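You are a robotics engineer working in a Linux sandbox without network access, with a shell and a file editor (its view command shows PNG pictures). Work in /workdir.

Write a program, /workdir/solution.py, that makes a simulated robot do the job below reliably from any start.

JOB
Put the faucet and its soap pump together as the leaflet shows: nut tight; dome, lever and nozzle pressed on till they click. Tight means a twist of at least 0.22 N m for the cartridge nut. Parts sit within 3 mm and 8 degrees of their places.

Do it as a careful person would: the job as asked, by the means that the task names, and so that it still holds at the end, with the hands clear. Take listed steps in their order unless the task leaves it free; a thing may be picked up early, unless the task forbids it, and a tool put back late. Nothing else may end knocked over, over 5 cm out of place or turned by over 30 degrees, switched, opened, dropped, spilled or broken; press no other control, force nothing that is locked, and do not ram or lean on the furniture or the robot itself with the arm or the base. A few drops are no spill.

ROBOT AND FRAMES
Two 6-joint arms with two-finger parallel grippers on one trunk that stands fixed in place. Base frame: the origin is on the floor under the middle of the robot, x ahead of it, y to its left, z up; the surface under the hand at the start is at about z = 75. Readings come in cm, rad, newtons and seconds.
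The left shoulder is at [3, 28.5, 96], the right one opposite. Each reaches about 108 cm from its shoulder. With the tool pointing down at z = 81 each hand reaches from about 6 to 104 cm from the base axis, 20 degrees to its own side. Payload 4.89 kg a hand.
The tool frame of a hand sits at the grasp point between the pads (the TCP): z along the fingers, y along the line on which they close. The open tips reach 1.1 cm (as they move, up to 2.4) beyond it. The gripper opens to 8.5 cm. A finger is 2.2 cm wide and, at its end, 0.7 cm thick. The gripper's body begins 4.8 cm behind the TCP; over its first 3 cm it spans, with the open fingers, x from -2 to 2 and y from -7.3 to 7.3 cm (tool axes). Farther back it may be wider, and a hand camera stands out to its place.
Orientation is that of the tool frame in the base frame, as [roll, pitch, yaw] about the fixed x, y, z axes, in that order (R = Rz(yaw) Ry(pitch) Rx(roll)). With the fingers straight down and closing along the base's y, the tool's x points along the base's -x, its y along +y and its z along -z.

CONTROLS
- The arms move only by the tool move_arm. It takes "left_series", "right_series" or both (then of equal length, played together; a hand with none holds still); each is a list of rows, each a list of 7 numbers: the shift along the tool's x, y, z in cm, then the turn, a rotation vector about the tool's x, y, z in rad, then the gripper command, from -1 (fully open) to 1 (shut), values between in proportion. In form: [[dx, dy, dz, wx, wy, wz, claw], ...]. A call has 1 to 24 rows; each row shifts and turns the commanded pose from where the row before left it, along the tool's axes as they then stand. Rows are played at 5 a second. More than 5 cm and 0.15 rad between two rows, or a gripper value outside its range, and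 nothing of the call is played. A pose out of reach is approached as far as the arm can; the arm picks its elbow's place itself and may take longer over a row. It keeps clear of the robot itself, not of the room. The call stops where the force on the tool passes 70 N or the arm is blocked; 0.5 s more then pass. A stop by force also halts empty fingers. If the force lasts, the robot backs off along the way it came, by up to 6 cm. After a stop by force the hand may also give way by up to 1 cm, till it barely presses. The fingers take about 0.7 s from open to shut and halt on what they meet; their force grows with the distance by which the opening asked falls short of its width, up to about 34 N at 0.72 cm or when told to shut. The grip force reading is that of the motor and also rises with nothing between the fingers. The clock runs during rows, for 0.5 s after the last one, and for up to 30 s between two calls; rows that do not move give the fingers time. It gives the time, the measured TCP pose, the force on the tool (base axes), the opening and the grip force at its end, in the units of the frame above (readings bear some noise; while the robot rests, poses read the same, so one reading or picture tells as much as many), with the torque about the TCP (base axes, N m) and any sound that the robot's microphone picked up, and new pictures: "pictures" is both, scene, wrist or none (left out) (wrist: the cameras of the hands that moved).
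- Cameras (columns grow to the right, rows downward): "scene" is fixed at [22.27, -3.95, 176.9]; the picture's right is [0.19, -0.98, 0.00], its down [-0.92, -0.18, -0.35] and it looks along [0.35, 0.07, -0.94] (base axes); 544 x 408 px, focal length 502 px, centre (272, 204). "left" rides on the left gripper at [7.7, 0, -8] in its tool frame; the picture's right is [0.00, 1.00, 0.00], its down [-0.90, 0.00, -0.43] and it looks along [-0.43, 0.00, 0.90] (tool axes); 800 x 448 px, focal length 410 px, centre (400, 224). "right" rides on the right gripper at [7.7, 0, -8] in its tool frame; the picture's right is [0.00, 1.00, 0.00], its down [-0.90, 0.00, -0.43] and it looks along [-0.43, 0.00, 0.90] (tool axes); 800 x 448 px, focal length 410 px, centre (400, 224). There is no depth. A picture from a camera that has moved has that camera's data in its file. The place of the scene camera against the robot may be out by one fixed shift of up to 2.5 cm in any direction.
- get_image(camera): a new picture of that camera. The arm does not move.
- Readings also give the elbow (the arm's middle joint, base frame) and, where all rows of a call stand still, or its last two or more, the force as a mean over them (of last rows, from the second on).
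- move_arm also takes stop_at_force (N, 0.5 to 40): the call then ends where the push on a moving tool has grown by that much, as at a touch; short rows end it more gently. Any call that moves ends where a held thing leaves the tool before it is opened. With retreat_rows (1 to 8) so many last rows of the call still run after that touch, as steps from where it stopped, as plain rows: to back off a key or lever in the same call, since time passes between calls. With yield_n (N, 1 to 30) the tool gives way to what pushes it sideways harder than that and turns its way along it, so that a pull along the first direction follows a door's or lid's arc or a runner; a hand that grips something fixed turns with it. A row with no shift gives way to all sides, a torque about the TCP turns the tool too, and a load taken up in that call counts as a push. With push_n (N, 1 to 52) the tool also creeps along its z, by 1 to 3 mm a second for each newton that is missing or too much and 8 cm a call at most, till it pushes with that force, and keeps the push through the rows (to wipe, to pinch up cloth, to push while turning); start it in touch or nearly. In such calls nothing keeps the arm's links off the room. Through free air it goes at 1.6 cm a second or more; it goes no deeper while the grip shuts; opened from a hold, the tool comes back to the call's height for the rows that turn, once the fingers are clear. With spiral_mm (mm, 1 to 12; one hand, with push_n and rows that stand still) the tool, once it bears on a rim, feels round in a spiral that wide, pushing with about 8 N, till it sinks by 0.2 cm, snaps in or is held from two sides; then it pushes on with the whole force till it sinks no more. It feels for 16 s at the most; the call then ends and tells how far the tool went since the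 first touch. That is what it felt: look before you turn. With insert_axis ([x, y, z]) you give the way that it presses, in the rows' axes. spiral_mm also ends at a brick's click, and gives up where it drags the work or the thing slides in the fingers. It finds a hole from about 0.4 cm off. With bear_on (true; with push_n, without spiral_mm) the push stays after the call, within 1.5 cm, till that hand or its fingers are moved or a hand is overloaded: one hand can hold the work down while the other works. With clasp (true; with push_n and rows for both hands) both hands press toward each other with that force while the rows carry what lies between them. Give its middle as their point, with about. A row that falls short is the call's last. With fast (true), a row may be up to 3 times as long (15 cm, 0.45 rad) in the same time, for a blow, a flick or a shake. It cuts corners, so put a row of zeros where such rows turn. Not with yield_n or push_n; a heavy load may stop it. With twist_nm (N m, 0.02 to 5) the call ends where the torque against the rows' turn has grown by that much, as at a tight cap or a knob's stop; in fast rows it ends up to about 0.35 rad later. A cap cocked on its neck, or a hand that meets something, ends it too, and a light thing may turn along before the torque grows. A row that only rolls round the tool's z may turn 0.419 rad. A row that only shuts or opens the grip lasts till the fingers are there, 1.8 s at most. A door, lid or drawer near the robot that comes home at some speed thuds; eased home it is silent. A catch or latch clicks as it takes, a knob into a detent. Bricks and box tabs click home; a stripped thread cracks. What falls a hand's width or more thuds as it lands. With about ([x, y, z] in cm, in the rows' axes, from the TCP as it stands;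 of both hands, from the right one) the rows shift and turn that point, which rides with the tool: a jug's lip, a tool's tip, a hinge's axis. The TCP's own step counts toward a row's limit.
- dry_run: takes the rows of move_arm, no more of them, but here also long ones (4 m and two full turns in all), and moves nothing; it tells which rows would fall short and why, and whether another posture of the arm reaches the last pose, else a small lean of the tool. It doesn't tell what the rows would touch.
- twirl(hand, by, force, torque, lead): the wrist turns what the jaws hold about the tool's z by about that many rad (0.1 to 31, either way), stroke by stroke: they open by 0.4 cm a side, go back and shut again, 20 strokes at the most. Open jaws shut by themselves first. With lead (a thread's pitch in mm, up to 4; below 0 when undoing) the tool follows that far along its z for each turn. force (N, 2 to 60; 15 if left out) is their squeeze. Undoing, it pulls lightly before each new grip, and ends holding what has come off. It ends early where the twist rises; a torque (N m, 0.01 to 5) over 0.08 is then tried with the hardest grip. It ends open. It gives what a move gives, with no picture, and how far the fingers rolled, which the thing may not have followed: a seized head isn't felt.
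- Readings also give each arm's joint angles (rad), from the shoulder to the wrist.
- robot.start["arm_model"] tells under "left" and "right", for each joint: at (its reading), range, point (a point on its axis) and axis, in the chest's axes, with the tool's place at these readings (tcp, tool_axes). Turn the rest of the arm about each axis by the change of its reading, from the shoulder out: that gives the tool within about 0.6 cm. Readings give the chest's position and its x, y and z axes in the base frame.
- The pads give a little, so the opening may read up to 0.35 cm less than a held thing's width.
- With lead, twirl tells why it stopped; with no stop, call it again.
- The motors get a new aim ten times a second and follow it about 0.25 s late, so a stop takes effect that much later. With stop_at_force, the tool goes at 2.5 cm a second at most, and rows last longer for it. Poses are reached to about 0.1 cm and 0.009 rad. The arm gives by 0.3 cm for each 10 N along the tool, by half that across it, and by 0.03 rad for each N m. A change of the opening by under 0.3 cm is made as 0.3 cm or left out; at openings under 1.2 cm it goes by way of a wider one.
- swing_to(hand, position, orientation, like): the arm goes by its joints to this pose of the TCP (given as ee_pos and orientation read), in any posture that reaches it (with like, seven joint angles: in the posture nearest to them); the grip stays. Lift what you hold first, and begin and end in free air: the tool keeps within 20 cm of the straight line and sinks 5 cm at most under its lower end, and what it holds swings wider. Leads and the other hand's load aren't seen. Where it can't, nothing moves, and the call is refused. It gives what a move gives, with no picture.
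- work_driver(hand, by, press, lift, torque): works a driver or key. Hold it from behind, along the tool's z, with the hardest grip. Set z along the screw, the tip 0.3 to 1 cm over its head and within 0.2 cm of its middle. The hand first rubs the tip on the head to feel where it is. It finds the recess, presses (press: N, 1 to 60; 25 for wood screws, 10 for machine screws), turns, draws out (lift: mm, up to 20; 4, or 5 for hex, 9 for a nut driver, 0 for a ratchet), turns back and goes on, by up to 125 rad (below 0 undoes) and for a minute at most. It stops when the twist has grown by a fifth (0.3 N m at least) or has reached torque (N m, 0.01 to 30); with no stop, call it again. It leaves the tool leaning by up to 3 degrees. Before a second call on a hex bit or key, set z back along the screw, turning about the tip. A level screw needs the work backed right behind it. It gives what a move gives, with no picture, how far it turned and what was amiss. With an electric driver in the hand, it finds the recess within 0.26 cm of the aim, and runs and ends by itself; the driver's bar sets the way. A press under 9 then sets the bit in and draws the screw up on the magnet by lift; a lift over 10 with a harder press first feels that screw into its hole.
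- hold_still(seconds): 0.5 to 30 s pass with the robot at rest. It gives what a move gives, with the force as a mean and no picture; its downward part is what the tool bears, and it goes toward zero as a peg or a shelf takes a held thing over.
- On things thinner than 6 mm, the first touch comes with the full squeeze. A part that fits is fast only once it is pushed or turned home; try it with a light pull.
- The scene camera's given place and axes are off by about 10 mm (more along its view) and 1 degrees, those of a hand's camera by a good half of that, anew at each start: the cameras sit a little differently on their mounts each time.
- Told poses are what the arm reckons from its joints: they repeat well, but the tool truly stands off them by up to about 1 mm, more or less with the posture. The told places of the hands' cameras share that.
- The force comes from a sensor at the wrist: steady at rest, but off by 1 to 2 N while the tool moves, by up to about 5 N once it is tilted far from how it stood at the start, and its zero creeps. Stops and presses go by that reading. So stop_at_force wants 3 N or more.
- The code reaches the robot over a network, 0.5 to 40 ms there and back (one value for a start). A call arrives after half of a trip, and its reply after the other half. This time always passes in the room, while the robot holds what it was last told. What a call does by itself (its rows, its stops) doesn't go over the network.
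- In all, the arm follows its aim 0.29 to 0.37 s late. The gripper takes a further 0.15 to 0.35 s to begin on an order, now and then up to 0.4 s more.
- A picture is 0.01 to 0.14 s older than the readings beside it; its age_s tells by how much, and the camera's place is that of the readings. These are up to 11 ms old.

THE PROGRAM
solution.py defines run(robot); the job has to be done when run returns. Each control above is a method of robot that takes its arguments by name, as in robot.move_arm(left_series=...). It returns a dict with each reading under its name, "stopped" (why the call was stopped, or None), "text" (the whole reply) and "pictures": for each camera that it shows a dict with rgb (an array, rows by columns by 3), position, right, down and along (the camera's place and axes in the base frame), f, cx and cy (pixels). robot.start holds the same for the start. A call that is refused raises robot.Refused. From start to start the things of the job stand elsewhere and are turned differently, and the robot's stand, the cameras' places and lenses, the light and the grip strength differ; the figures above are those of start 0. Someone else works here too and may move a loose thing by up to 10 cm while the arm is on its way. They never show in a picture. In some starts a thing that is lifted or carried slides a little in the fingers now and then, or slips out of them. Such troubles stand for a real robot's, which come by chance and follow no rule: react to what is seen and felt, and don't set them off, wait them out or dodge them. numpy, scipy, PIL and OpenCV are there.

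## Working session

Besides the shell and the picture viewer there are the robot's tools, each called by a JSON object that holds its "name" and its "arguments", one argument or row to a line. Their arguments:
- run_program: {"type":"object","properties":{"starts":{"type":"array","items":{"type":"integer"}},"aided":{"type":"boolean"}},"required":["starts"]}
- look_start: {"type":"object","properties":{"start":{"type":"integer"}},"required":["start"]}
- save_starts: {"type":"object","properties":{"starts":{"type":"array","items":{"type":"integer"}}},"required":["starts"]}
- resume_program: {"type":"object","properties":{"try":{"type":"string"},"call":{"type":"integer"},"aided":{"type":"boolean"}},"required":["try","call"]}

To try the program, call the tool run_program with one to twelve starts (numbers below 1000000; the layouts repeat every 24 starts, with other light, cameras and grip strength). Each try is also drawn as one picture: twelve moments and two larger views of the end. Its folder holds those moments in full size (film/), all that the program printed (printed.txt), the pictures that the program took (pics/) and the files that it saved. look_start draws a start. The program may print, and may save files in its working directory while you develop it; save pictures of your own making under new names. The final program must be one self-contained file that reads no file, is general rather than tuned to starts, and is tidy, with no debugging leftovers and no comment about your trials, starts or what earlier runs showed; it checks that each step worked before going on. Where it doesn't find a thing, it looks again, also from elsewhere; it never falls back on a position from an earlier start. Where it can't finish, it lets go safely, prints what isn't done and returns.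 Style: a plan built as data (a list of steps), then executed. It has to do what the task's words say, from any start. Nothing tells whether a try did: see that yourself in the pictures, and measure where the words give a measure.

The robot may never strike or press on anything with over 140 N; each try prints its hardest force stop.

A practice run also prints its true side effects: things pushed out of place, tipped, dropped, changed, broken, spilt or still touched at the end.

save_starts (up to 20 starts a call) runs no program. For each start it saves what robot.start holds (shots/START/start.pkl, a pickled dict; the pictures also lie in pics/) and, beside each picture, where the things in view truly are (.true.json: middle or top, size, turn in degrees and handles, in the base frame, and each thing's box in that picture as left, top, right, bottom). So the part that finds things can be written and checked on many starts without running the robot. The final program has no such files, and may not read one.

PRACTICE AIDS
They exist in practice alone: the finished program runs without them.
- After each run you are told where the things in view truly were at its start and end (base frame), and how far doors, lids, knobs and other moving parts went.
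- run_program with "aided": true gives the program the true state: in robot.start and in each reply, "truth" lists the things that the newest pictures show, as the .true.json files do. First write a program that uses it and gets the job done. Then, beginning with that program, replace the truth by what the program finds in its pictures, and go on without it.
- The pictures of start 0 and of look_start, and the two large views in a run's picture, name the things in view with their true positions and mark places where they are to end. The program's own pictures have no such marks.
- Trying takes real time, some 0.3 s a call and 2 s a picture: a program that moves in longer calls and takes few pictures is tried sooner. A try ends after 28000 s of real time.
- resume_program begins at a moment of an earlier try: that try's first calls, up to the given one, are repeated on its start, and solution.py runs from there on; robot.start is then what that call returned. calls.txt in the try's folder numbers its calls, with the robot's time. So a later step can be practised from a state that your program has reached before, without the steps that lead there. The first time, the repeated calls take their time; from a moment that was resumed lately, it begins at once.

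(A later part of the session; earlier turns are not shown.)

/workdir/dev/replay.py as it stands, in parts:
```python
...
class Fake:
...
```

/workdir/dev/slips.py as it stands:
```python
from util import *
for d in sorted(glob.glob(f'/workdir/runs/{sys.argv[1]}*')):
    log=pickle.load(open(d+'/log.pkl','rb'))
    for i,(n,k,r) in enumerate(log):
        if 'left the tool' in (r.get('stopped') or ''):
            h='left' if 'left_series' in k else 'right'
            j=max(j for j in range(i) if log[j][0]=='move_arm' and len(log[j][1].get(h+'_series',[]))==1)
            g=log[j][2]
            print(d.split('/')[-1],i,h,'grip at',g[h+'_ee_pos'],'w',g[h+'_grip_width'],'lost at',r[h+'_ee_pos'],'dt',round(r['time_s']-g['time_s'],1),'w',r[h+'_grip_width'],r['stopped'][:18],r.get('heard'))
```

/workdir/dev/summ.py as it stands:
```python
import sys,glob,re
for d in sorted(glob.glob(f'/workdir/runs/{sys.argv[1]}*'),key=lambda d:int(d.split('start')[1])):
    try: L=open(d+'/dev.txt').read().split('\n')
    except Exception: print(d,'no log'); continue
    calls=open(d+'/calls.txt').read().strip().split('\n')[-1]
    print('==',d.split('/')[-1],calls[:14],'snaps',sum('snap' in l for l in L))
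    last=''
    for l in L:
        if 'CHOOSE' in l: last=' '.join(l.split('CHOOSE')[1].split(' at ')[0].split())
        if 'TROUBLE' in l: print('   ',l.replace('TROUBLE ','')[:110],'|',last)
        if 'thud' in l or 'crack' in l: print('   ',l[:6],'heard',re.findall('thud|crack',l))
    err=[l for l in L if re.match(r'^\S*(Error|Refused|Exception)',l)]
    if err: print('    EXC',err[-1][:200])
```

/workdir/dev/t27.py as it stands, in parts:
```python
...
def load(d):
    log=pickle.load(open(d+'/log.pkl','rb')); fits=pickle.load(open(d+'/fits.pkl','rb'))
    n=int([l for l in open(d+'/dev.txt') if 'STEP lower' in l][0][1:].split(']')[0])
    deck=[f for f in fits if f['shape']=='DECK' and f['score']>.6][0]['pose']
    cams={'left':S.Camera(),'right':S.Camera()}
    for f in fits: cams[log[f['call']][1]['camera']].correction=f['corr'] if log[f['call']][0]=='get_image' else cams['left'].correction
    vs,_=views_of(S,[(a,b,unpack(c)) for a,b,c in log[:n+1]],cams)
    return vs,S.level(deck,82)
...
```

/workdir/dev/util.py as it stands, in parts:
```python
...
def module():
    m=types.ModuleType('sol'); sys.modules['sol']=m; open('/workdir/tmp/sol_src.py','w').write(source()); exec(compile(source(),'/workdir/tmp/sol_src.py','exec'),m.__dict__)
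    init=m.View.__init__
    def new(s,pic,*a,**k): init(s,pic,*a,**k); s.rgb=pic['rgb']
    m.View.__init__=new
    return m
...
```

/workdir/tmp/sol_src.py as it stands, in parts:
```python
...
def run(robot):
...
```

{"name": "run_program", "arguments": {
  "starts": [82,60,61,62,63,64,65,66,67,68,69,70]
}}

```text
start 82: the program ran to its end; ended at 823 s after 281 calls; force stops 0; side effects: none; picture: runs/030_start82/film.png
truly, at the start (base frame, cm): bearing ring middle [46.0, -9.1, 75.4], turned -55.0 degrees; bearing ring middle [94.0, -33.2, 75.4], turned 48.0 degrees; swivel spout middle [58.7, 3.6, 78.3], turned 165.0 degrees; faucet cartridge middle [73.3, -20.3, 78.2], turned 87.0 degrees; soap pump middle [76.9, 11.0, 77.9], turned -51.0 degrees; cartridge nut middle [54.3, -29.2, 75.9], turned -68.0 degrees; dome cover middle [56.5, -19.1, 76.3], turned 93.0 degrees; faucet lever middle [72.0, -30.6, 76.9], turned 90.0 degrees; pump nozzle middle [52.1, 20.2, 76.2], turned 150.0 degrees; pump block middle [72.0, 20.5, 76.0], turned -90.0 degrees; spout rest middle [58.4, 5.6, 77.5], turned -58.0 degrees
truly, at the end (base frame, cm): bearing ring middle [66.5, -6.5, 83.2], turned -54.0 degrees; bearing ring middle [66.5, -6.5, 88.7], turned 78.0 degrees; swivel spout middle [59.1, -6.5, 87.6], turned -90.0 degrees; soap pump middle [66.4, -17.5, 83.1], turned -32.0 degrees; dome cover middle [66.5, -6.5, 90.4], turned 95.0 degrees; faucet lever middle [63.4, -6.5, 94.0], turned -91.0 degrees; pump nozzle middle [64.2, -17.7, 85.8], turned -86.0 degrees; oak kick board middle [63.0, -59.9, 80.4], turned -180.0 degrees; kick board clip middle [55.8, -50.5, 75.7], turned -90.0 degrees; board rest middle [63.0, -59.2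, 76.3], turned 180.0 degrees; kick board clip middle [68.8, -50.5, 75.7], turned -90.0 degrees
The faucet and its soap pump are assembled.

start 60: the program ran to its end; ended at 735 s after 243 calls; force stops 0; side effects: none; picture: runs/030_start60/film.png
truly, at the start (base frame, cm): bearing ring middle [43.0, 11.4, 75.4], turned -64.0 degrees; bearing ring middle [37.6, -18.3, 75.4], turned -161.0 degrees; swivel spout middle [51.3, 21.6, 80.4], turned -89.0 degrees; faucet cartridge middle [44.7, -8.9, 78.2], turned 66.0 degrees; soap pump middle [60.0, 14.2, 77.9], turned 111.0 degrees; cartridge nut middle [42.4, -27.0, 75.9], turned 55.0 degrees; dome cover middle [46.3, 0.6, 76.3], turned -74.0 degrees; faucet lever middle [59.3, -27.4, 76.9], turned 18.0 degrees; pump nozzle middle [45.0, 31.1, 76.2], turned -127.0 degrees; pump block middle [62.0, 30.5, 76.0], turned -90.0 degrees; faucet leaflet middle [84.1, -3.2, 88.3], turned -87.0 degrees; spout rest middle [51.7, 21.6, 77.5], turned -89.0 degrees
truly, at the end (base frame, cm): bearing ring middle [56.5, 3.5, 88.7], turned -66.0 degrees; bearing ring middle [56.5, 3.5, 83.2], turned -150.0 degrees; swivel spout middle [49.1, 3.5, 87.6], turned -90.0 degrees; soap pump middle [56.5, -7.4, 83.1], turned 167.0 degrees; dome cover middle [56.5, 3.5, 90.4], turned -74.0 degrees; faucet lever middle [53.4, 3.5, 94.0], turned -90.0 degrees; pump nozzle middle [54.2, -7.3, 85.8], turned -93.0 degrees; oak kick board middle [53.0, -49.9, 80.4], turned -180.0 degrees; board rest middle [53.0, -49.2, 76.3], turned -180.0 degrees; kick board clip middle [45.8, -40.5, 75.7], turned -90.0 degrees; kick board clip middle [58.8, -40.5, 75.7], turned -90.0 degrees; pump block middle [62.0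, 30.5, 76.0], turned -90.0 degrees; spout rest middle [51.6, 21.6, 77.5], turned -89.0 degrees; cabinet floor panel middle [53.0, -70.5, 76.9], turned -90.0 degrees
The faucet and its soap pump are assembled.

start 61: the simulator could not run this start; take another

start 62: the program ran to its end; ended at 737 s after 247 calls; force stops 0; side effects: none; picture: runs/030_start62/film.png
truly, at the start (base frame, cm): bearing ring middle [51.7, -10.8, 75.4], turned -7.0 degrees; bearing ring middle [71.6, -24.2, 75.4], turned 165.0 degrees; swivel spout middle [51.2, 6.1, 77.9], turned 21.0 degrees; faucet cartridge middle [64.0, -18.5, 78.2], turned 55.0 degrees; soap pump middle [75.7, 16.0, 77.9], turned 47.0 degrees; cartridge nut middle [83.8, -31.2, 75.9], turned -33.0 degrees; dome cover middle [54.0, -22.2, 76.3], turned 147.0 degrees; faucet lever middle [76.5, -12.1, 76.9], turned -121.0 degrees; pump nozzle middle [56.1, 37.5, 76.2], turned 73.0 degrees; spout rest middle [66.0, 25.5, 77.5], turned -90.0 degrees; pump block middle [72.0, 35.5, 76.0], turned -90.0 degrees; kick board clip middle [55.8, -35.5, 75.7], turned -90.0 degrees; oak kick board middle [63.0, -44.9, 80.4], turned -180.0 degrees; kick board clip middle [68.8, -35.5, 75.7], turned -90.0 degrees
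truly, at the end (base frame, cm): bearing ring middle [66.5, 8.5, 83.2], turned -5.0 degrees; bearing ring middle [66.5, 8.5, 88.7], turned -166.0 degrees; swivel spout middle [59.1, 8.5, 87.6], turned -90.0 degrees; soap pump middle [66.5, -2.5, 83.1], turned 40.0 degrees; dome cover middle [66.5, 8.5, 90.4], turned 179.0 degrees; faucet lever middle [63.3, 8.6, 94.0], turned -91.0 degrees; pump nozzle middle [64.2, -2.4, 85.8], turned -93.0 degrees; oak kick board middle [63.0, -44.9, 80.4], turned -180.0 degrees; kick board clip middle [55.8, -35.5, 75.7], turned -90.0 degrees; board rest middle [63.0, -44.2, 76.3], turned 180.0 degrees; kick board clip middle [68.8, -35.5, 75.7], turned -90.0 degrees; cabinet floor panel middle [63.0, -65.5, 76.9], turned -90.0 degrees; pump block middle [72.0, 35.5, 76.0], turned -90.0 degrees; spout rest middle [66.0, 25.5, 77.5], turned -90.0 degrees
The faucet and its soap pump are assembled.

start 63: the program ran to its end; ended at 931 s after 305 calls; force stops 0; side effects: none; picture: runs/030_start63/film.png
truly, at the start (base frame, cm): bearing ring middle [68.1, -30.9, 75.4], turned -69.0 degrees; bearing ring middle [77.0, -22.8, 75.4], turned 50.0 degrees; swivel spout middle [66.6, 20.9, 80.4], turned -95.0 degrees; faucet cartridge middle [67.0, -21.8, 78.2], turned -40.0 degrees; soap pump middle [54.2, 10.2, 77.9], turned -143.0 degrees; cartridge nut middle [50.0, -24.0, 75.9], turned -64.0 degrees; dome cover middle [74.2, -14.0, 76.3], turned -17.0 degrees; faucet lever middle [55.8, -7.6, 76.9], turned -82.0 degrees; pump nozzle middle [59.9, 30.0, 76.2], turned 69.0 degrees; spout rest middle [66.9, 20.8, 77.5], turned -95.0 degrees; pump block middle [72.0, 30.5, 76.0], turned -90.0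 degrees; kick board clip middle [55.8, -40.5, 75.7], turned -90.0 degrees; oak kick board middle [63.0, -49.9, 80.4], turned -180.0 degrees; kick board clip middle [68.8, -40.5, 75.7], turned -90.0 degrees; board rest middle [63.0, -49.2, 76.3], turned 180.0 degrees
truly, at the end (base frame, cm): bearing ring middle [66.5, 3.5, 83.2], turned -37.0 degrees; bearing ring middle [66.5, 3.5, 88.7], turned 77.0 degrees; swivel spout middle [59.1, 3.5, 87.6], turned -90.0 degrees; soap pump middle [66.5, -7.5, 83.1], turned -96.0 degrees; dome cover middle [66.5, 3.5, 90.4], turned 14.0 degrees; faucet lever middle [63.3, 3.5, 94.0], turned -90.0 degrees; pump nozzle middle [64.2, -7.4, 85.8], turned -92.0 degrees; oak kick board middle [63.0, -49.9, 80.4], turned -180.0 degrees; kick board clip middle [55.8, -40.5, 75.7], turned -90.0 degrees; board rest middle [63.0, -49.2, 76.3], turned 180.0 degrees; kick board clip middle [68.8, -40.5, 75.7], turned -90.0 degrees; pump block middle [72.0, 30.5, 76.0], turned -90.0 degrees; cabinet floor panel middle [63.0, -70.5, 76.9], turned -90.0 degrees
The faucet and its soap pump are assembled.

start 64: the simulator could not run this start; take another

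start 65: the simulator could not run this start; take another

start 66: the simulator could not run this start; take another

start 67: the program ran to its end; ended at 776 s after 257 calls; force stops 0; side effects: none; picture: runs/030_start67/film.png
truly, at the start (base frame, cm): bearing ring middle [91.4, -33.5, 75.4], turned -109.0 degrees; bearing ring middle [55.7, -22.1, 75.4], turned -89.0 degrees; swivel spout middle [72.3, 15.0, 78.3], turned -147.0 degrees; faucet cartridge middle [78.5, -17.0, 78.2], turned -151.0 degrees; soap pump middle [59.9, 32.9, 77.9], turned -156.0 degrees; cartridge nut middle [70.2, -18.3, 75.9], turned -144.0 degrees; dome cover middle [66.6, -30.5, 76.3], turned -113.0 degrees; faucet lever middle [56.2, -7.2, 76.9], turned 124.0 degrees; pump nozzle middle [80.8, 31.2, 76.2], turned 120.0 degrees; spout rest middle [66.2, 19.7, 77.5], turned -98.0 degrees; kick board clip middle [55.8, -40.5, 75.7], turned -90.0 degrees
truly, at the end (base frame, cm): bearing ring middle [66.5, 3.5, 88.7], turned -79.0 degrees; bearing ring middle [66.5, 3.5, 83.2], turned -60.0 degrees; swivel spout middle [59.1, 3.5, 87.6], turned -90.0 degrees; soap pump middle [66.5, -7.5, 83.1], turned -168.0 degrees; dome cover middle [66.5, 3.5, 90.4], turned -89.0 degrees; faucet lever middle [63.4, 3.5, 94.0], turned -89.0 degrees; pump nozzle middle [64.2, -7.5, 85.8], turned -90.0 degrees; oak kick board middle [63.0, -49.9, 80.4], turned -180.0 degrees; kick board clip middle [55.8, -40.5, 75.7], turned -90.0 degrees; board rest middle [63.0, -49.2, 76.3], turned 180.0 degrees; kick board clip middle [68.8, -40.5, 75.7], turned -90.0 degrees; pump block middle [72.0, 30.5, 76.0], turned -90.0 degrees; cabinet floor panel middle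 [63.0, -70.5, 76.9], turned -90.0 degrees
The faucet and its soap pump are assembled.

start 68: the simulator could not run this start; take another

start 69: the simulator could not run this start; take another

start 70: the program ran to its end; ended at 784 s after 274 calls; force stops 0; side effects: none; picture: runs/030_start70/film.png
truly, at the start (base frame, cm): bearing ring middle [46.7, -17.0, 75.4], turned -138.0 degrees; bearing ring middle [41.2, -25.5, 75.4], turned -100.0 degrees; swivel spout middle [63.5, 5.0, 76.9], turned 36.0 degrees; faucet cartridge middle [70.0, -16.0, 78.2], turned 102.0 degrees; soap pump middle [70.3, -7.8, 77.9], turned -53.0 degrees; cartridge nut middle [51.6, -31.2, 75.9], turned -17.0 degrees; dome cover middle [64.2, -25.6, 76.3], turned -155.0 degrees; faucet lever middle [38.4, -46.3, 76.9], turned -6.0 degrees; pump nozzle middle [41.5, 7.2, 76.2], turned -1.0 degrees; kick board clip middle [58.8, -50.5, 75.7], turned -90.0 degrees; oak kick board middle [53.0, -59.9, 80.4], turned -180.0 degrees; spout rest middle [56.0, 10.6, 77.5], turned -90.0 degrees; pump block middle [62.0, 20.5, 76.0], turned -90.0 degrees; kick board clip middle [45.8, -50.5, 75.7], turned -90.0 degrees; faucet leaflet middle [85.3, -11.6, 88.3], turned -89.0 degrees; board rest middle [53.0, -59.2, 76.3], turned -180.0 degrees
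truly, at the end (base frame, cm): bearing ring middle [56.5, -6.5, 88.7], turned -138.0 degrees; swivel spout middle [49.1, -6.7, 87.6], turned -89.0 degrees; faucet cartridge middle [56.3, -6.5, 90.2], turned -89.0 degrees; soap pump middle [56.4, -17.5, 83.1], turned -34.0 degrees; cartridge nut middle [56.5, -6.5, 90.1], turned -6.0 degrees; dome cover middle [56.5, -6.5, 90.4], turned -124.0 degrees; faucet lever middle [53.4, -6.5, 94.0], turned -89.0 degrees; pump nozzle middle [54.2, -17.5, 85.8], turned -88.0 degrees; oak kick board middle [53.0, -59.9, 80.4], turned -180.0 degrees; kick board clip middle [45.8, -50.5, 75.7], turned -90.0 degrees; kick board clip middle [58.8, -50.5, 75.7], turned -90.0 degrees; board rest middle [53.0, -59.2, 76.3], turned -180.0 degrees; pump block middle [62.0, 20.5, 76.0], turned -90.0 degrees
The faucet and its soap pump are assembled.
```

```bash
cd /workdir; df -h . /tmp | cat; free -g; du -sh runs tmp shots; ls -d runs/030*; for s in 61 64 65 66 68 69; do echo "-- $s"; ls -la runs/030_start$s 2>/dev/null | head -12; tail -3 runs/030_start$s/dev.txt 2>/dev/null | cut -c1-160; done; python dev/summ.py 030
```

```text
Filesystem      Size  Used Avail Use% Mounted on
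/dev/vda        252G  9.8G   72G  13% /
/dev/vda        252G  9.8G   72G  13% /
               total        used        free      shared  buff/cache   available
Mem:               3           0           3           0           0           3
Swap:              0           0           0
7.9G	runs
15M	tmp
416M	shots
runs/030_start60
runs/030_start61
runs/030_start62
runs/030_start63
runs/030_start64
runs/030_start65
runs/030_start66
runs/030_start67
runs/030_start68
runs/030_start69
runs/030_start70
runs/030_start82
-- 61
total 124
drwxr-xr-x   4 agent agent   4096 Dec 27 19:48 .
drwxr-xr-x 120 agent agent   4096 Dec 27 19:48 ..
drwxr-xr-x   2 agent agent   4096 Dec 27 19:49 .link
-rw-r--r--   1 agent agent     39 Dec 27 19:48 dev.txt
drwxr-xr-x   2 agent agent   4096 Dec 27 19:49 pics
-rw-r--r--   1 agent agent      0 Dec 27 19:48 printed.txt
-rw-r--r--   1 agent agent 103831 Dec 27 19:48 solution.py
[0] STEP find the deck and the parts 0
-- 64
total 124
drwxr-xr-x   4 agent agent   4096 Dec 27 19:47 .
drwxr-xr-x 120 agent agent   4096 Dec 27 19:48 ..
drwxr-xr-x   2 agent agent   4096 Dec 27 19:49 .link
-rw-r--r--   1 agent agent     39 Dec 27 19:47 dev.txt
drwxr-xr-x   2 agent agent   4096 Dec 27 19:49 pics
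-rw-r--r--   1 agent agent      0 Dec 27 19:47 printed.txt
-rw-r--r--   1 agent agent 103831 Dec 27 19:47 solution.py
[0] STEP find the deck and the parts 0
-- 65
total 124
drwxr-xr-x   4 agent agent   4096 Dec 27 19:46 .
drwxr-xr-x 120 agent agent   4096 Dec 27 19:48 ..
drwxr-xr-x   2 agent agent   4096 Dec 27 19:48 .link
-rw-r--r--   1 agent agent     39 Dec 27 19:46 dev.txt
drwxr-xr-x   2 agent agent   4096 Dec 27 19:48 pics
-rw-r--r--   1 agent agent      0 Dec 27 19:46 printed.txt
-rw-r--r--   1 agent agent 103831 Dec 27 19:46 solution.py
[0] STEP find the deck and the parts 0
-- 66
total 124
drwxr-xr-x   4 agent agent   4096 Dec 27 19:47 .
drwxr-xr-x 120 agent agent   4096 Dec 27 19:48 ..
drwxr-xr-x   2 agent agent   4096 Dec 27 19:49 .link
-rw-r--r--   1 agent agent     39 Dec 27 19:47 dev.txt
drwxr-xr-x   2 agent agent   4096 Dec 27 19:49 pics
-rw-r--r--   1 agent agent      0 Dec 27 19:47 printed.txt
-rw-r--r--   1 agent agent 103831 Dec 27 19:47 solution.py
[0] STEP find the deck and the parts 0
-- 68
total 124
drwxr-xr-x   4 agent agent   4096 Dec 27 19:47 .
drwxr-xr-x 120 agent agent   4096 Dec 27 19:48 ..
drwxr-xr-x   2 agent agent   4096 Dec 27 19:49 .link
-rw-r--r--   1 agent agent     39 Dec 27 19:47 dev.txt
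drwxr-xr-x   2 agent agent   4096 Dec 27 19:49 pics
-rw-r--r--   1 agent agent      0 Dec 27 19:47 printed.txt
-rw-r--r--   1 agent agent 103831 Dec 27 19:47 solution.py
[0] STEP find the deck and the parts 0
-- 69
total 124
drwxr-xr-x   4 agent agent   4096 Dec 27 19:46 .
drwxr-xr-x 120 agent agent   4096 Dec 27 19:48 ..
drwxr-xr-x   2 agent agent   4096 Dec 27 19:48 .link
-rw-r--r--   1 agent agent     39 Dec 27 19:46 dev.txt
drwxr-xr-x   2 agent agent   4096 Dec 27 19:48 pics
-rw-r--r--   1 agent agent      0 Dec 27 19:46 printed.txt
-rw-r--r--   1 agent agent 103831 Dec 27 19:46 solution.py
[0] STEP find the deck and the parts 0
== 030_start60 243 734.6 s mo snaps 3Traceback (most recent call last):
  File "/workdir/dev/summ.py", line 5, in <module>
    calls=open(d+'/calls.txt').read().strip().split('\n')[-1]
          ~~~~^^^^^^^^^^^^^^^^
FileNotFoundError: [Errno 2] No such file or directory: '/workdir/runs/030_start61/calls.txt'
```

```bash
cd /workdir; ls runs/030_start60/pics | grep png | head -30 | tr '\n' ' '; echo; ls runs/030_start65/pics | grep png | tr '\n' ' '; echo; head -60 runs/030_start60/calls.txt | cut -c1-60 | tr '\n' ';'; grep STEP runs/030_start60/dev.txt | head -3; cat > dev/t30.py <<'E'
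from replay import *
import resource
r0=resource.getrusage(0).ru_maxrss
t=time.time()
log=pickle.load(open('/workdir/runs/030_start60/log.pkl','rb')); r1=resource.getrusage(0).ru_maxrss
S=module(); robot=Fake(log,70)
try: S.run(robot)
except End: pass
print('base',r0//1024,'with log',r1//1024,'peak',resource.getrusage(0).ru_maxrss//1024,'MB',time.time()-t, robot.i)
E
cd dev; python t30.py
```

```text
000_left.png 000_right.png 000_scene.png 004_right.png 006_right.png 009_right.png 011_right.png 015_right.png 017_right.png 020_right.png 022_right.png 027_left.png 030_left.png 032_left.png 035_left.png 037_left.png 040_left.png 042_left.png 046_left.png 049_left.png 053_right.png 057_right.png 060_right.png 065_right.png 071_right.png 078_right.png 083_left.png 088_left.png 094_left.png 101_left.png 
000_left.png 000_right.png 000_scene.png 004_right.png 006_right.png 009_right.png 011_right.png 015_right.png 017_right.png 020_right.png 022_right.png 027_left.png 030_left.png 032_left.png 035_left.png 037_left.png 040_left.png 042_left.png 046_left.png 049_left.png 053_right.png 055_right.png 
1 4.1 s move_arm;2 8.2 s move_arm;3 8.2 s get_image;4 12.1 s move_arm;5 12.2 s get_image;6 15.3 s move_arm;7 15.3 s get_image;8 18.4 s move_arm;9 18.4 s get_image;10 23.9 s move_arm;11 26.4 s move_arm;12 26.4 s get_image;13 28.7 s move_arm;14 28.7 s get_image;15 31.4 s move_arm;16 31.4 s get_image;17 33.7 s move_arm;18 33.8 s get_image;19 35.9 s move_arm;20 41.3 s move_arm;21 43.7 s move_arm;22 43.8 s get_image;23 46.9 s move_arm;24 46.9 s get_image;25 50.0 s move_arm;26 50.0 s get_image;27 53.5 s move_arm;28 53.5 s get_image;29 55.9 s move_arm;30 55.9 s get_image;31 58.6 s move_arm;32 58.6 s get_image;33 60.9 s move_arm;34 60.9 s get_image;35 66.3 s move_arm;36 68.9 s move_arm;37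 69.2 s get_image;38 74.6 s move_arm;39 75.2 s get_image;40 83.3 s move_arm;41 88.1 s move_arm;42 88.4 s get_image;43 93.6 s move_arm;44 94.1 s get_image;45 128.0 s move_arm;46 128.6 s get_image;47 130.1 s move_arm;48 133.5 s move_arm;49 135.3 s move_arm;50 135.9 s get_image;51 138.1 s move_arm;52 140.3 s move_arm;53 146.1 s move_arm;54 149.5 s move_arm;55 149.7 s get_image;56 152.5 s move_arm;57 153.9 s move_arm;58 158.5 s move_arm;59 159.9 s move_arm;60 161.9 s move_arm;[0] STEP find the deck and the parts 0
[44] STEP lower bearing ring over the body 0
[61] STEP make room for the spout 0
base 43 with log 77 peak 462 MB 49.20009398460388 71
```

```bash
cd /workdir; uptime; sed -n 1,94p dev/p3_vision.py; sed -n 116,140p dev/p3_vision.py; grep -n "class Atlas" -A75 dev/p3_vision.py
```

```text
 20:19:52 up 10:52,  0 users,  load average: 0.65, 1.08, 4.91


# -------------------------------------------------------------------------------------- vision

BINS = 8
CELL = 0.3
LEVEL = 0.4


@dataclass(eq=False)
class Thing:
    """A shape at a pose, with how well the pictures bear it out (0 to 1)."""
    shape: Shape
    pose: np.ndarray
    score: float = 0.0

    @property
    def middle(self):
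        return carry(self.pose, self.shape.middle)

    @property
    def skin(self):
        return carry(self.pose, self.shape.skin)

    def hides(self, points, eye):
        back = inverse(self.pose)
        return self.shape.hides(carry(back, points), carry(back, eye))

    def distance(self, points):
        return self.shape.distance(carry(inverse(self.pose), points))


@dataclass
class Camera:
    """How a hand camera truly sits against its told place."""
    correction: np.ndarray = field(default_factory=lambda: np.eye(4))


def ramp(values, zero, one):
    return np.clip((values - zero) / (one - zero), 0, 1)


def edge_strength(tensor, nx, ny):
    """The gradient along a normal, less what runs across it."""
    along = tensor[..., 0] * nx * nx + 2 * tensor[..., 1] * nx * ny + tensor[..., 2] * ny * ny
    return np.sqrt(np.maximum(3 * along - 2 * (tensor[..., 0] + tensor[..., 2]), 0))


def saturate(strength):
    return strength ** 2 / (strength ** 2 + 49)


class View:
    """One picture of a hand camera, turned into edge and tint evidence."""

    def __init__(self, picture, camera, tool, opening):
        self.camera, self.tool = camera, tool
        self.told = shift(*picture["position"])
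        self.told[:3, :3] = Rotation.from_matrix(np.c_[picture["right"], picture["down"], picture["along"]]).as_matrix()
        self.focal, self.centre = picture["f"], np.array([picture["cx"], picture["cy"]]) - 0.5
        self.fingers = Thing(fingers(round(opening, 1)), tool)
        rgb = cv2.GaussianBlur(np.asarray(picture["rgb"], np.float32), (0, 0), 0.8)
        self.size = np.array(rgb.shape[1::-1])
        layers = np.dstack([rgb, 2 * rgb[..., 1] - rgb[..., 0] - rgb[..., 2]])
        gx, gy = (cv2.Sobel(layers, -1, dx, 1 - dx, scale=1 / 8) for dx in (1, 0))
        light = cv2.GaussianBlur(rgb[..., 1], (0, 0), 6)
        gain = 220 / (light + 60) * (1 + 2.5 * ramp(light, 205, 235))   # edges fade in shade and in glare
        self.tensor = np.dstack([(a * b).sum(2) * gain ** 2 for a, b in ((gx, gx), (gx, gy), (gy, gy))])
        red, green, blue = np.log(rgb + 8).transpose(2, 0, 1)
        greenness, warmth = green - (red + blue) / 2, red - blue
        bench = ramp(greenness, 0.04, 0.08) * ramp(abs(warmth), 0.45, 0.3)
        warmth = warmth - (np.median(warmth[bench > 0.9]) if np.any(bench > 0.9) else 0)
        plain = (1 - bench) * ramp(abs(warmth), 0.35, 0.2)
        glare = ramp(rgb.min(2), 195, 225)
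        tints = {BRASS: np.maximum(ramp(warmth, 0.45, 0.8), 0.7 * glare), BLUE: ramp(warmth, -0.25, -0.55),
                 PLAIN: np.maximum(plain, 0.7 * glare), BENCH: np.maximum(bench, 0.6 * glare),
                 WOOD: np.maximum(ramp(warmth, 0.12, 0.25) * ramp(warmth, 1.1, 0.8), 0.6 * glare)}
        self.tints = np.dstack([(255 * tints[tint]).astype(np.uint8) for tint in sorted(tints)])

    @property
    def pose(self):
        return self.told @ self.camera.correction

    @property
    def eye(self):
        return self.pose[:3, 3]

    def project(self, points):
        local = carry(inverse(self.pose), points)
        return local[..., :2] / np.maximum(local[..., 2:], 0.5) * self.focal + self.centre

    def holds(self, pixels, margin=2):
        return np.all((pixels > margin) & (pixels < self.size - 1 - margin), axis=-1)

    def match(self, points, directions, width):
        """For edge samples: their picture normals, the offsets of the edges near them, and trust in those."""
        pixels = self.project(points)
        along = self.project(points + 0.01 * directions) - pixels
        normals = np.c_[-along[:, 1], along[:, 0]] / (norm(along)[:, None] + 1e-12)
        steps = np.arange(-int(2.5 * width + 2), int(2.5 * width + 2) + 0.1, 0.5 if width < 3 else 1.0)
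        probes = (pixels[:, None] + steps[:, None] * normals[:, None]).astype(np.float32)
        strength = edge_strength(cv2.remap(self.tensor, probes, None, cv2.INTER_CUBIC), normals[:, :1], normals[:, 1:])
        before, here, after = strength[:, :-2], strength[:, 1:-1], strength[:, 2:]
        peak = (here > before) & (here >= after)
        fraction = np.where(peak, 0.5 * (before - after) / np.minimum(before - 2 * here + after, -1e-6), 0)
        offsets = steps[1:-1] + fraction * (steps[1] - steps[0])
        weights = peak * saturate(here) * np.exp(-0.5 * (offsets / width) ** 2)
        total = weights.sum(1)
        return normals, (weights * offsets).sum(1) / (total + 1e-9), np.minimum(total, 1)

    def open_area(self, screens, height):
        """A picture mask of where points at this height are not covered by the fingers or a screen."""
        mask = np.full(self.size[::-1], 255, np.uint8)
        for screen in (self.fingers, *screens):
            for solid in screen.shape.solids:
                points = carry(screen.pose, solid.skin(2.0))
                points = points[(points[:, 2] > height + 0.3) & (carry(inverse(self.pose), points)[:, 2] > 0.5)]
                if len(points) > 2:
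                    cv2.fillConvexPoly(mask, cv2.convexHull(self.project(points).astype(np.int32)), 0)
230:class Atlas:
231-    """The views laid over each other on a grid of the table, one map for each height."""
232-
233-    def __init__(self, views, low, high, screens=(), rim=13.0):
234-        self.views, self.screens = views, screens
235-        self.rim = int(rim / CELL) + 1
236-        self.origin = np.asarray(low, float)[:2]
237-        self.cells = np.ceil((np.asarray(high)[:2] - self.origin) / CELL).astype(int) + 1
238-        self.evidence = [np.dstack([view.level_edges(), view.tints]) for view in views]
239-        self.maps = {}
240-
241-    def level(self, index):
242-        if index not in self.maps:
243-            height = TABLE + index * LEVEL
244-            grid = np.indices(self.cells + 2 * self.rim).transpose(1, 2, 0) - self.rim
245-            points = np.dstack([self.origin + CELL * grid, np.full(grid.shape[:2], height)])
246-            total = np.zeros((*grid.shape[:2], self.evidence[0].shape[2]), np.float32)
247-            weights = np.zeros(grid.shape[:2], np.float32)
248-            for view, evidence in zip(self.views, self.evidence):
249-                pixels = view.project(points).astype(np.float32)
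250-                steepness = (view.eye[2] - height) / norm(view.eye - points)
251-                weight = cv2.remap(view.open_area(self.screens, height), pixels, None, cv2.INTER_NEAREST) / 255
252-                weight = (weight * steepness ** 4).astype(np.float32)
253-                total += weight[..., None] * cv2.remap(evidence, pixels, None, cv2.INTER_NEAREST)
254-                weights += weight
255-            mean = (total + 0.05 * 70) / (weights[..., None] + 0.05)
256-            self.maps[index] = np.ascontiguousarray(mean.transpose(2, 0, 1).astype(np.uint16))
257-        return self.maps[index]
258-
259-    def mean(self, points, channels):
260-        """For each cell, the mean evidence at the points if they were laid down there."""
261-        total = np.zeros(self.cells, np.uint16)
262-        corners = np.rint(points[:, :2] / CELL).astype(int) + self.rim
263-        levels = np.rint((points[:, 2] - TABLE) / LEVEL).astype(int)
264-        for (i, j), level, channel in zip(corners, levels, channels):
265-            total += self.level(level)[channel, i:i + self.cells[0], j:j + self.cells[1]]
266-        return total.astype(np.float32) / (255 * max(len(points), 1))
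267-
268-    def search(self, shape, rests, yaws, count, possible=lambda thing: True):
269-        """The likeliest few places of the shape in one of its resting poses."""
270-        found = []
271-        for rest in rests:
272-            rest = shift(*-carry(rest, shape.middle)[:2]) @ rest
273-            points, directions = shape.edges(carry(inverse(rest), (TABLE + 300) * Z))
274-            points, directions = carry(rest, points), directions @ rest[:3, :3].T
275-            level = np.flatnonzero(abs(directions[:, 2]) < 0.6)
276-            level = thin(level, 120)
277-            points, angles = points[level], heading(directions[level].T)
278-            face, kinds = (thin(column, 30) for column in top_face(Thing(shape, rest)))
279-            best, best_yaw = np.zeros(self.cells, np.float32), np.zeros(self.cells)
280-            for yaw in yaws:
281-                bins = np.rint((angles + yaw) * BINS / np.pi).astype(int) % BINS
282-                edges = self.mean(carry(turn(Z, yaw), points), bins)
283-                score = edges * (0.3 + 0.7 * self.mean(carry(turn(Z, yaw), face), BINS + kinds))
284-                best_yaw[score > best] = yaw
285-                best = np.maximum(best, score)
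286-            peaks = np.argwhere(best == cv2.dilate(best, np.ones((7, 7), np.uint8)))
287-            highest = peaks[np.argsort(-best[tuple(peaks.T)])[:200]]
288-            found += [(best[i, j], i, j, best_yaw[i, j], rest) for i, j in highest]
289-        likely = (Thing(shape, shift(*(self.origin + CELL * np.array([i, j]))) @ turn(Z, yaw) @ rest, score)
290-                  for score, i, j, yaw, rest in sorted(found, key=lambda place: -place[0]))
291-        return list(itertools.islice(filter(possible, likely), count))
292-
293-
294-def gap(points, things, enough=6.0):
295-    """The least distance from the points to any of the things, up to enough."""
296-    for thing in things:
297-        near = points[norm(points - thing.middle) < thing.shape.reach + enough]
298-        if len(near):
299-            enough = min(enough, thing.distance(near).min())
300-    return enough
301-
302-
303-def overlaps(thing, others):
304-    skin = thin(thing.skin, 150)
305-    return any(np.mean(other.distance(skin) < 0.1) > 0.2 for other in others
```

{"name": "run_program", "arguments": {
  "starts": [61,64,65,66,68,69]
}}

```text
start 61: the program ran to its end; ended at 720 s after 261 calls; force stops 0; side effects: none; picture: runs/031_start61/film.png
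truly, at the start (base frame, cm): bearing ring middle [51.1, -0.3, 75.4], turned -73.0 degrees; bearing ring middle [53.8, -10.9, 75.4], turned -71.0 degrees; swivel spout middle [59.3, 18.3, 78.3], turned 111.0 degrees; faucet cartridge middle [55.6, -29.7, 78.2], turned -24.0 degrees; soap pump middle [86.9, 28.7, 77.9], turned -70.0 degrees; cartridge nut middle [98.5, -28.5, 75.9], turned -43.0 degrees; dome cover middle [59.9, -19.1, 76.3], turned -171.0 degrees; faucet lever middle [72.2, -32.7, 76.9], turned -112.0 degrees; pump nozzle middle [59.0, 7.6, 76.2], turned -119.0 degrees; spout rest middle [64.9, 19.4, 77.5], turned -103.0 degrees; pump block middle [77.0, 30.5, 76.0], turned -90.0 degrees
truly, at the end (base frame, cm): bearing ring middle [71.5, 3.5, 88.7], turned -73.0 degrees; bearing ring middle [71.5, 3.5, 83.2], turned -69.0 degrees; swivel spout middle [64.1, 3.6, 87.6], turned -90.0 degrees; soap pump middle [71.5, -7.4, 83.1], turned -77.0 degrees; dome cover middle [71.5, 3.5, 90.4], turned -141.0 degrees; faucet lever middle [68.3, 3.5, 94.0], turned -90.0 degrees; pump nozzle middle [69.2, -7.5, 85.8], turned -90.0 degrees; oak kick board middle [68.0, -49.9, 80.4], turned -180.0 degrees; kick board clip middle [60.8, -40.5, 75.7], turned -90.0 degrees; board rest middle [68.0, -49.2, 76.3], turned 180.0 degrees; kick board clip middle [73.8, -40.5, 75.7], turned -90.0 degrees
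The faucet and its soap pump are assembled.

start 64: the program ran to its end; ended at 878 s after 319 calls; force stops 0; side effects: none; picture: runs/031_start64/film.png
truly, at the start (base frame, cm): bearing ring middle [62.8, -42.9, 75.4], turned -142.0 degrees; bearing ring middle [55.4, -7.7, 75.4], turned -155.0 degrees; swivel spout middle [66.0, 5.8, 80.4], turned -73.0 degrees; faucet cartridge middle [53.4, -40.8, 78.2], turned -94.0 degrees; soap pump middle [61.4, 16.8, 77.9], turned 61.0 degrees; cartridge nut middle [49.4, -34.5, 75.9], turned -21.0 degrees; dome cover middle [64.2, -27.5, 76.3], turned 59.0 degrees; faucet lever middle [74.1, -38.4, 76.9], turned -167.0 degrees; pump nozzle middle [48.7, -0.3, 76.2], turned -76.0 degrees; kick board clip middle [55.8, -50.5, 75.7], turned -90.0 degrees; oak kick board middle [63.0, -59.9, 80.4], turned -180.0 degrees; kick board clip middle [68.8, -50.5, 75.7], turned -90.0 degrees; board rest middle [63.0, -59.2, 76.3], turned -180.0 degrees; spout rest middle [66.3, 5.9, 77.5], turned -73.0 degrees; pump block middle [72.0, 20.5, 76.0], turned -90.0 degrees
truly, at the end (base frame, cm): bearing ring middle [66.5, -6.5, 83.2], turned -108.0 degrees; bearing ring middle [66.5, -6.5, 88.7], turned 144.0 degrees; swivel spout middle [59.1, -6.5, 87.6], turned -90.0 degrees; soap pump middle [66.6, -17.5, 83.1], turned 45.0 degrees; dome cover middle [66.5, -6.5, 90.4], turned 59.0 degrees; faucet lever middle [63.4, -6.5, 94.0], turned -91.0 degrees; pump nozzle middle [64.3, -17.6, 85.8], turned -87.0 degrees; oak kick board middle [63.0, -59.9, 80.4], turned -180.0 degrees; kick board clip middle [55.8, -50.5, 75.7], turned -90.0 degrees; board rest middle [63.0, -59.2, 76.3], turned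 -180.0 degrees; kick board clip middle [68.8, -50.5, 75.7], turned -90.0 degrees
The faucet and its soap pump are assembled.

start 65: the program ran to its end; ended at 851 s after 318 calls; force stops 0; side effects: none; picture: runs/031_start65/film.png
truly, at the start (base frame, cm): bearing ring middle [54.5, -22.4, 75.4], turned -168.0 degrees; bearing ring middle [46.4, -19.2, 75.4], turned -148.0 degrees; swivel spout middle [74.5, 6.8, 76.9], turned 57.0 degrees; faucet cartridge middle [48.4, 7.6, 78.2], turned -112.0 degrees; soap pump middle [46.0, -2.1, 77.9], turned -49.0 degrees; cartridge nut middle [54.1, -35.5, 75.9], turned -62.0 degrees; dome cover middle [68.2, -29.0, 76.3], turned -13.0 degrees; faucet lever middle [79.6, -34.7, 76.9], turned -116.0 degrees; pump nozzle middle [44.3, 16.6, 76.2], turned -71.0 degrees; spout rest middle [61.0, 15.5, 77.5], turned -90.0 degrees; pump block middle [67.0, 25.5, 76.0], turned -90.0 degrees; oak kick board middle [58.0, -54.9, 80.4], turned -180.0 degrees; kick board clip middle [63.8, -45.5, 75.7], turned -90.0 degrees; kick board clip middle [50.8, -45.5, 75.7], turned -90.0 degrees; board rest middle [58.0, -54.2, 76.3], turned -180.0 degrees
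truly, at the end (base frame, cm): bearing ring middle [61.5, -1.5, 88.7], turned -167.0 degrees; bearing ring middle [61.5, -1.5, 83.2], turned -138.0 degrees; swivel spout middle [54.1, -1.5, 87.6], turned -90.0 degrees; soap pump middle [61.5, -12.4, 83.1], turned -145.0 degrees; dome cover middle [61.5, -1.5, 90.4], turned 18.0 degrees; faucet lever middle [58.3, -1.4, 94.0], turned -91.0 degrees; pump nozzle middle [59.2, -12.4, 85.8], turned -90.0 degrees; oak kick board middle [58.0, -54.9, 80.4], turned -180.0 degrees; kick board clip middle [50.8, -45.5, 75.7], turned -90.0 degrees; board rest middle [58.0, -54.2, 76.3], turned -180.0 degrees; kick board clip middle [63.8, -45.5, 75.7], turned -90.0 degrees; pump block middle [67.0, 25.5, 76.0], turned -90.0 degrees
The faucet and its soap pump are assembled.

start 66: the program ran to its end; ended at 747 s after 287 calls; force stops 0; side effects: none; picture: runs/031_start66/film.png
truly, at the start (base frame, cm): bearing ring middle [56.0, -23.0, 75.4], turned -123.0 degrees; bearing ring middle [70.1, -21.4, 75.4], turned -172.0 degrees; swivel spout middle [64.4, 12.8, 80.4], turned -98.0 degrees; faucet cartridge middle [77.7, -43.5, 78.2], turned 54.0 degrees; soap pump middle [56.4, -5.1, 77.9], turned -139.0 degrees; cartridge nut middle [47.5, -7.0, 75.9], turned 41.0 degrees; dome cover middle [81.2, -31.6, 76.3], turned -166.0 degrees; faucet lever middle [69.8, -31.1, 76.9], turned 112.0 degrees; pump nozzle middle [49.0, 5.8, 76.2], turned 139.0 degrees; spout rest middle [66.8, 15.0, 77.5], turned -83.0 degrees; kick board clip middle [55.8, -45.5, 75.7], turned -90.0 degrees; oak kick board middle [63.0, -54.9, 80.4], turned -180.0 degrees; pump block middle [72.0, 25.5, 76.0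], turned -90.0 degrees; kick board clip middle [68.8, -45.5, 75.7], turned -90.0 degrees; board rest middle [63.0, -54.2, 76.3], turned 180.0 degrees
truly, at the end (base frame, cm): bearing ring middle [66.5, -1.5, 83.2], turned -90.0 degrees; bearing ring middle [66.5, -1.5, 88.7], turned -142.0 degrees; swivel spout middle [59.1, -1.5, 87.6], turned -90.0 degrees; soap pump middle [66.5, -12.5, 83.1], turned -154.0 degrees; dome cover middle [66.5, -1.5, 90.4], turned -136.0 degrees; faucet lever middle [63.4, -1.5, 94.0], turned -90.0 degrees; pump nozzle middle [64.2, -12.5, 85.8], turned -90.0 degrees; oak kick board middle [63.0, -54.9, 80.4], turned -180.0 degrees; kick board clip middle [55.8, -45.5, 75.7], turned -90.0 degrees; board rest middle [63.0, -54.2, 76.3], turned 180.0 degrees; kick board clip middle [68.8, -45.5, 75.7], turned -90.0 degrees
The faucet and its soap pump are assembled.

start 68: the program ran to its end; ended at 674 s after 262 calls; force stops 0; side effects: none; picture: runs/031_start68/film.png
truly, at the start (base frame, cm): bearing ring middle [87.3, -25.0, 75.4], turned -159.0 degrees; bearing ring middle [56.4, -17.7, 75.4], turned -69.0 degrees; swivel spout middle [65.4, 11.6, 77.9], turned -81.0 degrees; faucet cartridge middle [56.3, -3.4, 78.2], turned -78.0 degrees; soap pump middle [78.7, 28.5, 77.9], turned -116.0 degrees; cartridge nut middle [73.9, -22.9, 75.9], turned 48.0 degrees; dome cover middle [77.1, -9.3, 76.3], turned -164.0 degrees; faucet lever middle [92.7, -33.5, 76.9], turned 87.0 degrees; pump nozzle middle [60.0, 33.5, 76.2], turned -121.0 degrees; kick board clip middle [55.8, -40.5, 75.7], turned -90.0 degrees; pump block middle [72.0, 30.5, 76.0], turned -90.0 degrees; kick board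 clip middle [68.8, -40.5, 75.7], turned -90.0 degrees
truly, at the end (base frame, cm): bearing ring middle [66.5, 3.5, 88.7], turned -152.0 degrees; bearing ring middle [66.5, 3.5, 83.2], turned -71.0 degrees; swivel spout middle [59.1, 3.4, 87.6], turned -90.0 degrees; soap pump middle [66.5, -7.5, 83.1], turned -114.0 degrees; dome cover middle [66.5, 3.5, 90.4], turned -164.0 degrees; faucet lever middle [63.3, 3.5, 94.0], turned -90.0 degrees; pump nozzle middle [64.2, -7.6, 85.8], turned -88.0 degrees; oak kick board middle [63.0, -49.9, 80.4], turned -180.0 degrees; kick board clip middle [55.8, -40.5, 75.7], turned -90.0 degrees; board rest middle [63.0, -49.2, 76.3], turned 180.0 degrees; kick board clip middle [68.8, -40.5, 75.7], turned -90.0 degrees; pump block middle [72.0, 30.5, 76.0], turned -90.0 degrees; cabinet floor panel middle [63.0, -70.5, 76.9], turned -90.0 degrees
The faucet and its soap pump are assembled.

start 69: the program ran to its end; ended at 750 s after 280 calls; force stops 0; side effects: none; picture: runs/031_start69/film.png
truly, at the start (base frame, cm): bearing ring middle [54.6, -19.2, 75.4], turned -40.0 degrees; bearing ring middle [58.3, -40.7, 75.4], turned -121.0 degrees; swivel spout middle [68.3, 7.1, 78.3], turned -118.0 degrees; faucet cartridge middle [55.8, -7.5, 78.2], turned 99.0 degrees; soap pump middle [62.7, 23.3, 77.9], turned 111.0 degrees; cartridge nut middle [65.4, -30.0, 75.9], turned 41.0 degrees; dome cover middle [75.1, -28.1, 76.3], turned -59.0 degrees; faucet lever middle [92.6, -38.0, 76.9], turned -155.0 degrees; pump nozzle middle [48.5, -0.5, 76.2], turned -6.0 degrees; kick board clip middle [55.8, -50.5, 75.7], turned -90.0 degrees; kick board clip middle [68.8, -50.5, 75.7], turned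 -90.0 degrees; oak kick board middle [63.0, -59.9, 80.4], turned -180.0 degrees; spout rest middle [67.3, 10.0, 77.5], turned -89.0 degrees; pump block middle [72.0, 20.5, 76.0], turned -90.0 degrees
truly, at the end (base frame, cm): bearing ring middle [66.5, -6.5, 88.7], turned -42.0 degrees; bearing ring middle [66.6, -6.5, 83.2], turned -91.0 degrees; swivel spout middle [59.1, -6.4, 87.6], turned -90.0 degrees; soap pump middle [66.5, -17.4, 83.1], turned 107.0 degrees; dome cover middle [66.5, -6.5, 90.4], turned -33.0 degrees; faucet lever middle [63.3, -6.5, 94.0], turned -90.0 degrees; pump nozzle middle [64.2, -17.4, 85.8], turned -92.0 degrees; oak kick board middle [63.0, -59.9, 80.4], turned -180.0 degrees; kick board clip middle [55.8, -50.5, 75.7], turned -90.0 degrees; board rest middle [63.0, -59.2, 76.3], turned -180.0 degrees; kick board clip middle [68.8, -50.5, 75.7], turned -90.0 degrees
The faucet and its soap pump are assembled.
```

```bash
cd /workdir; python dev/summ.py 031; python dev/slips.py 031; sed -n '/^\[15[0-9]\] \(STEP\|CHOOSE\)/,/^\[19[0-9]\] CHOOSE/p' runs/030_start63/dev.txt | grep -v "  fit" | cut -c1-200 | head -30; cat runs/031_start64/printed.txt; cat dev/p9_plan.py
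```

```text
== 031_start61 261 720.3 s mo snaps 3
== 031_start64 319 878.3 s mo snaps 3
    [235] the nozzle is no longer between the fingers | nozzle right cost 4.5
== 031_start65 318 851.2 s mo snaps 3
    [50] the bearing ring is no longer between the fingers | bearing ring right cost 2.9
== 031_start66 287 746.7 s mo snaps 3
    [87] the bearing ring is no longer between the fingers | bearing ring right cost 3.2
== 031_start68 262 673.9 s mo snaps 3
    [86] the bearing ring is no longer between the fingers | bearing ring right cost 3.6
== 031_start69 280 750.1 s mo snaps 3
The faucet and its soap pump are assembled.


# ----------------------------------------------------------------------------------------- plan

@dataclass(frozen=True, eq=False)
class Step:
    title: str
    action: Callable
    kind: Kind = None
    seat: np.ndarray = None     # where the part ends, in the deck's frame
    mouth: float = 0.0          # its height over the deck where its close fit begins
    clear: float = 0.0          # its height over the deck where it passes over all that is in place
    rest: float = 0.25          # how far above its seat it may come to bear
    depth: float = -0.3         # how far above its seat the hand stops if it does not bear
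    straddle: float = 0.0       # the opening with which the fingertips press on its top
    slant: float = 0.0          # how far they slant for that, to keep the palm off the body


PLAN = [
    Step("find the deck and the parts", Fitter.survey),
    Step("lower bearing ring over the body", Fitter.slide_in, ring, shift(z=0.8), 8.2, 8.2,
         rest=3.0, depth=0.95, straddle=4.5, slant=0.75),
    Step("make room for the spout", Fitter.make_room, spout, SPOUT_SEAT),
    Step("spout over the body", Fitter.slide_in, spout, SPOUT_SEAT, 8.2, 8.2),
    Step("upper bearing ring over the body", Fitter.slide_in, ring, shift(z=6.3), 8.2, 8.2, straddle=4.5),
    Step("cartridge into the body, key in the slot", Fitter.slide_in, cartridge, shift(z=4.9), 8.2, 8.2),
    Step("cartridge nut screwed tight", Fitter.screw_on, nut, shift(z=7.05), 8.4, 11.4, rest=0.85),
    Step("dome pressed on", Fitter.snap_on, dome, shift(z=7.05), 8.85, 11.4, rest=0.7, straddle=2.6),
    Step("lever pressed on", Fitter.snap_on, lever, shift(z=10.03), 11.4, 11.4, rest=0.7),
    Step("soap pump into its flange", Fitter.slide_in, pump, shift(0, PUMP_SEAT, -1.8), 1.2, 1.2),
    Step("nozzle pressed on", Fitter.snap_on, nozzle, NOZZLE_SEAT, 4.05, 4.05, rest=0.7),
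    Step("nozzle facing front", Fitter.turn_to_front, nozzle, NOZZLE_SEAT),
    Step("spout facing front", Fitter.turn_to_front, spout, SPOUT_SEAT),
]


def run(robot):
    fitter = Fitter(robot)
    for index, step in enumerate(PLAN):
        try:
            fitter.carry_out(step)
        except (Trouble, robot.Refused) as trouble:
            print(f"Stopped because {trouble}. Not done: {'; '.join(left.title for left in PLAN[index:])}.")
            break
    else:
        print("The faucet and its soap pump are assembled.")
    with contextlib.suppress(Trouble, robot.Refused):
        fitter.empty_hands()
    for arm in fitter.arms:
        with contextlib.suppress(Trouble, robot.Refused):
            fitter.park(arm)
```

```bash
cd /workdir; grep -v "  fit" runs/030_start63/dev.txt | awk -F'[][]' '$2>=160 && $2<=215' | cut -c1-190; python dev/show.py 030_start63 $(awk -F'[][]' '/  fit LEVER/ && $2>=160 && $2<=200 {print $2}' runs/030_start63/dev.txt | uniq | head -4)
```

```text
[160] move_arm r 1 {} pos [66.57, 3.48, 91.33] F [-0.2, 0.7, -0.5] w 6.45 0.1 
[163] STEP lever pressed on 0
[163] CHOOSE lever right cost 5.0 at [58.94 -7.16 75.01] open 1.4 grip 0 slant 15.0 goal [67.  3. 92.] 0.0 spin 0.0 slide [-0.7 -0. ] cpu 0.9
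[167] move_arm r 13 {'stop_at_force': 5.0} pos [58.12, -7.3, 79.12] F [-0.4, -0.2, -0.7] w 5.25 0.2 
[168] move_arm r 5 {'stop_at_force': 5.0} pos [58.41, -7.2, 78.17] F [0.5, 1.0, -0.2] w 5.25 0.0 stopped in row 5 (right hand): touch
[168] TROUBLE the fingers met something on their way to the lever
[179] EXAMINE lever at [ 42.26 -24.3   76.42] -> 0.22 [ 41.86 -26.6   76.01] lean 86.0 cpu 17
[186] EXAMINE lever at [42.23 -7.81 76.37] -> 0.21 [42.43 -7.48 76.1 ] lean 176.0 cpu 20
[193] EXAMINE lever at [63.9  -1.24 83.23] -> 0.68 [60.13 -2.88 76.84] lean 6.0 cpu 8
[193] CHOOSE lever right cost 19.0 at [63.2  -2.74 74.9 ] open 1.4 grip 1 slant 7.0 goal [ 63. -23.  75.] 0.0 spin 0.0 slide [-5.2 -3. ] cpu 7.8
[198] move_arm r 13 {'stop_at_force': 5.0} pos [59.16, -3.31, 81.22] F [-1.0, -0.1, -1.0] w 2.73 0.1 
[199] move_arm r 5 {'stop_at_force': 5.0} pos [59.22, -3.17, 79.63] F [-0.1, 0.4, -1.0] w 2.73 0.0 
[201] move_arm r 1 {} pos [59.21, -3.17, 79.64] F [-0.3, 0.1, -0.5] w 1.44 30.4 
[206] move_arm r 9 {'stop_at_force': 3.5} pos [58.7, -22.51, 79.64] F [-0.3, 0.6, -1.8] w 1.44 29.4 stopped in row 9 (right hand): touch
[207] move_arm r 1 {} pos [58.7, -22.5, 79.67] F [-0.8, 0.6, -0.5] w 2.37 0.1 
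[214] EXAMINE lever at [ 59.5  -22.58  77.03] -> 0.66 [ 59.64 -22.54  76.91] lean 0.0 cpu 4
[214] CHOOSE lever right cost 2.9 at [ 62.72 -22.55  74.98] open 1.4 grip 0 slant 0.0 goal [67.  3. 92.] 0.0 spin 0.0 slide [0. 0.] cpu 0.2
```

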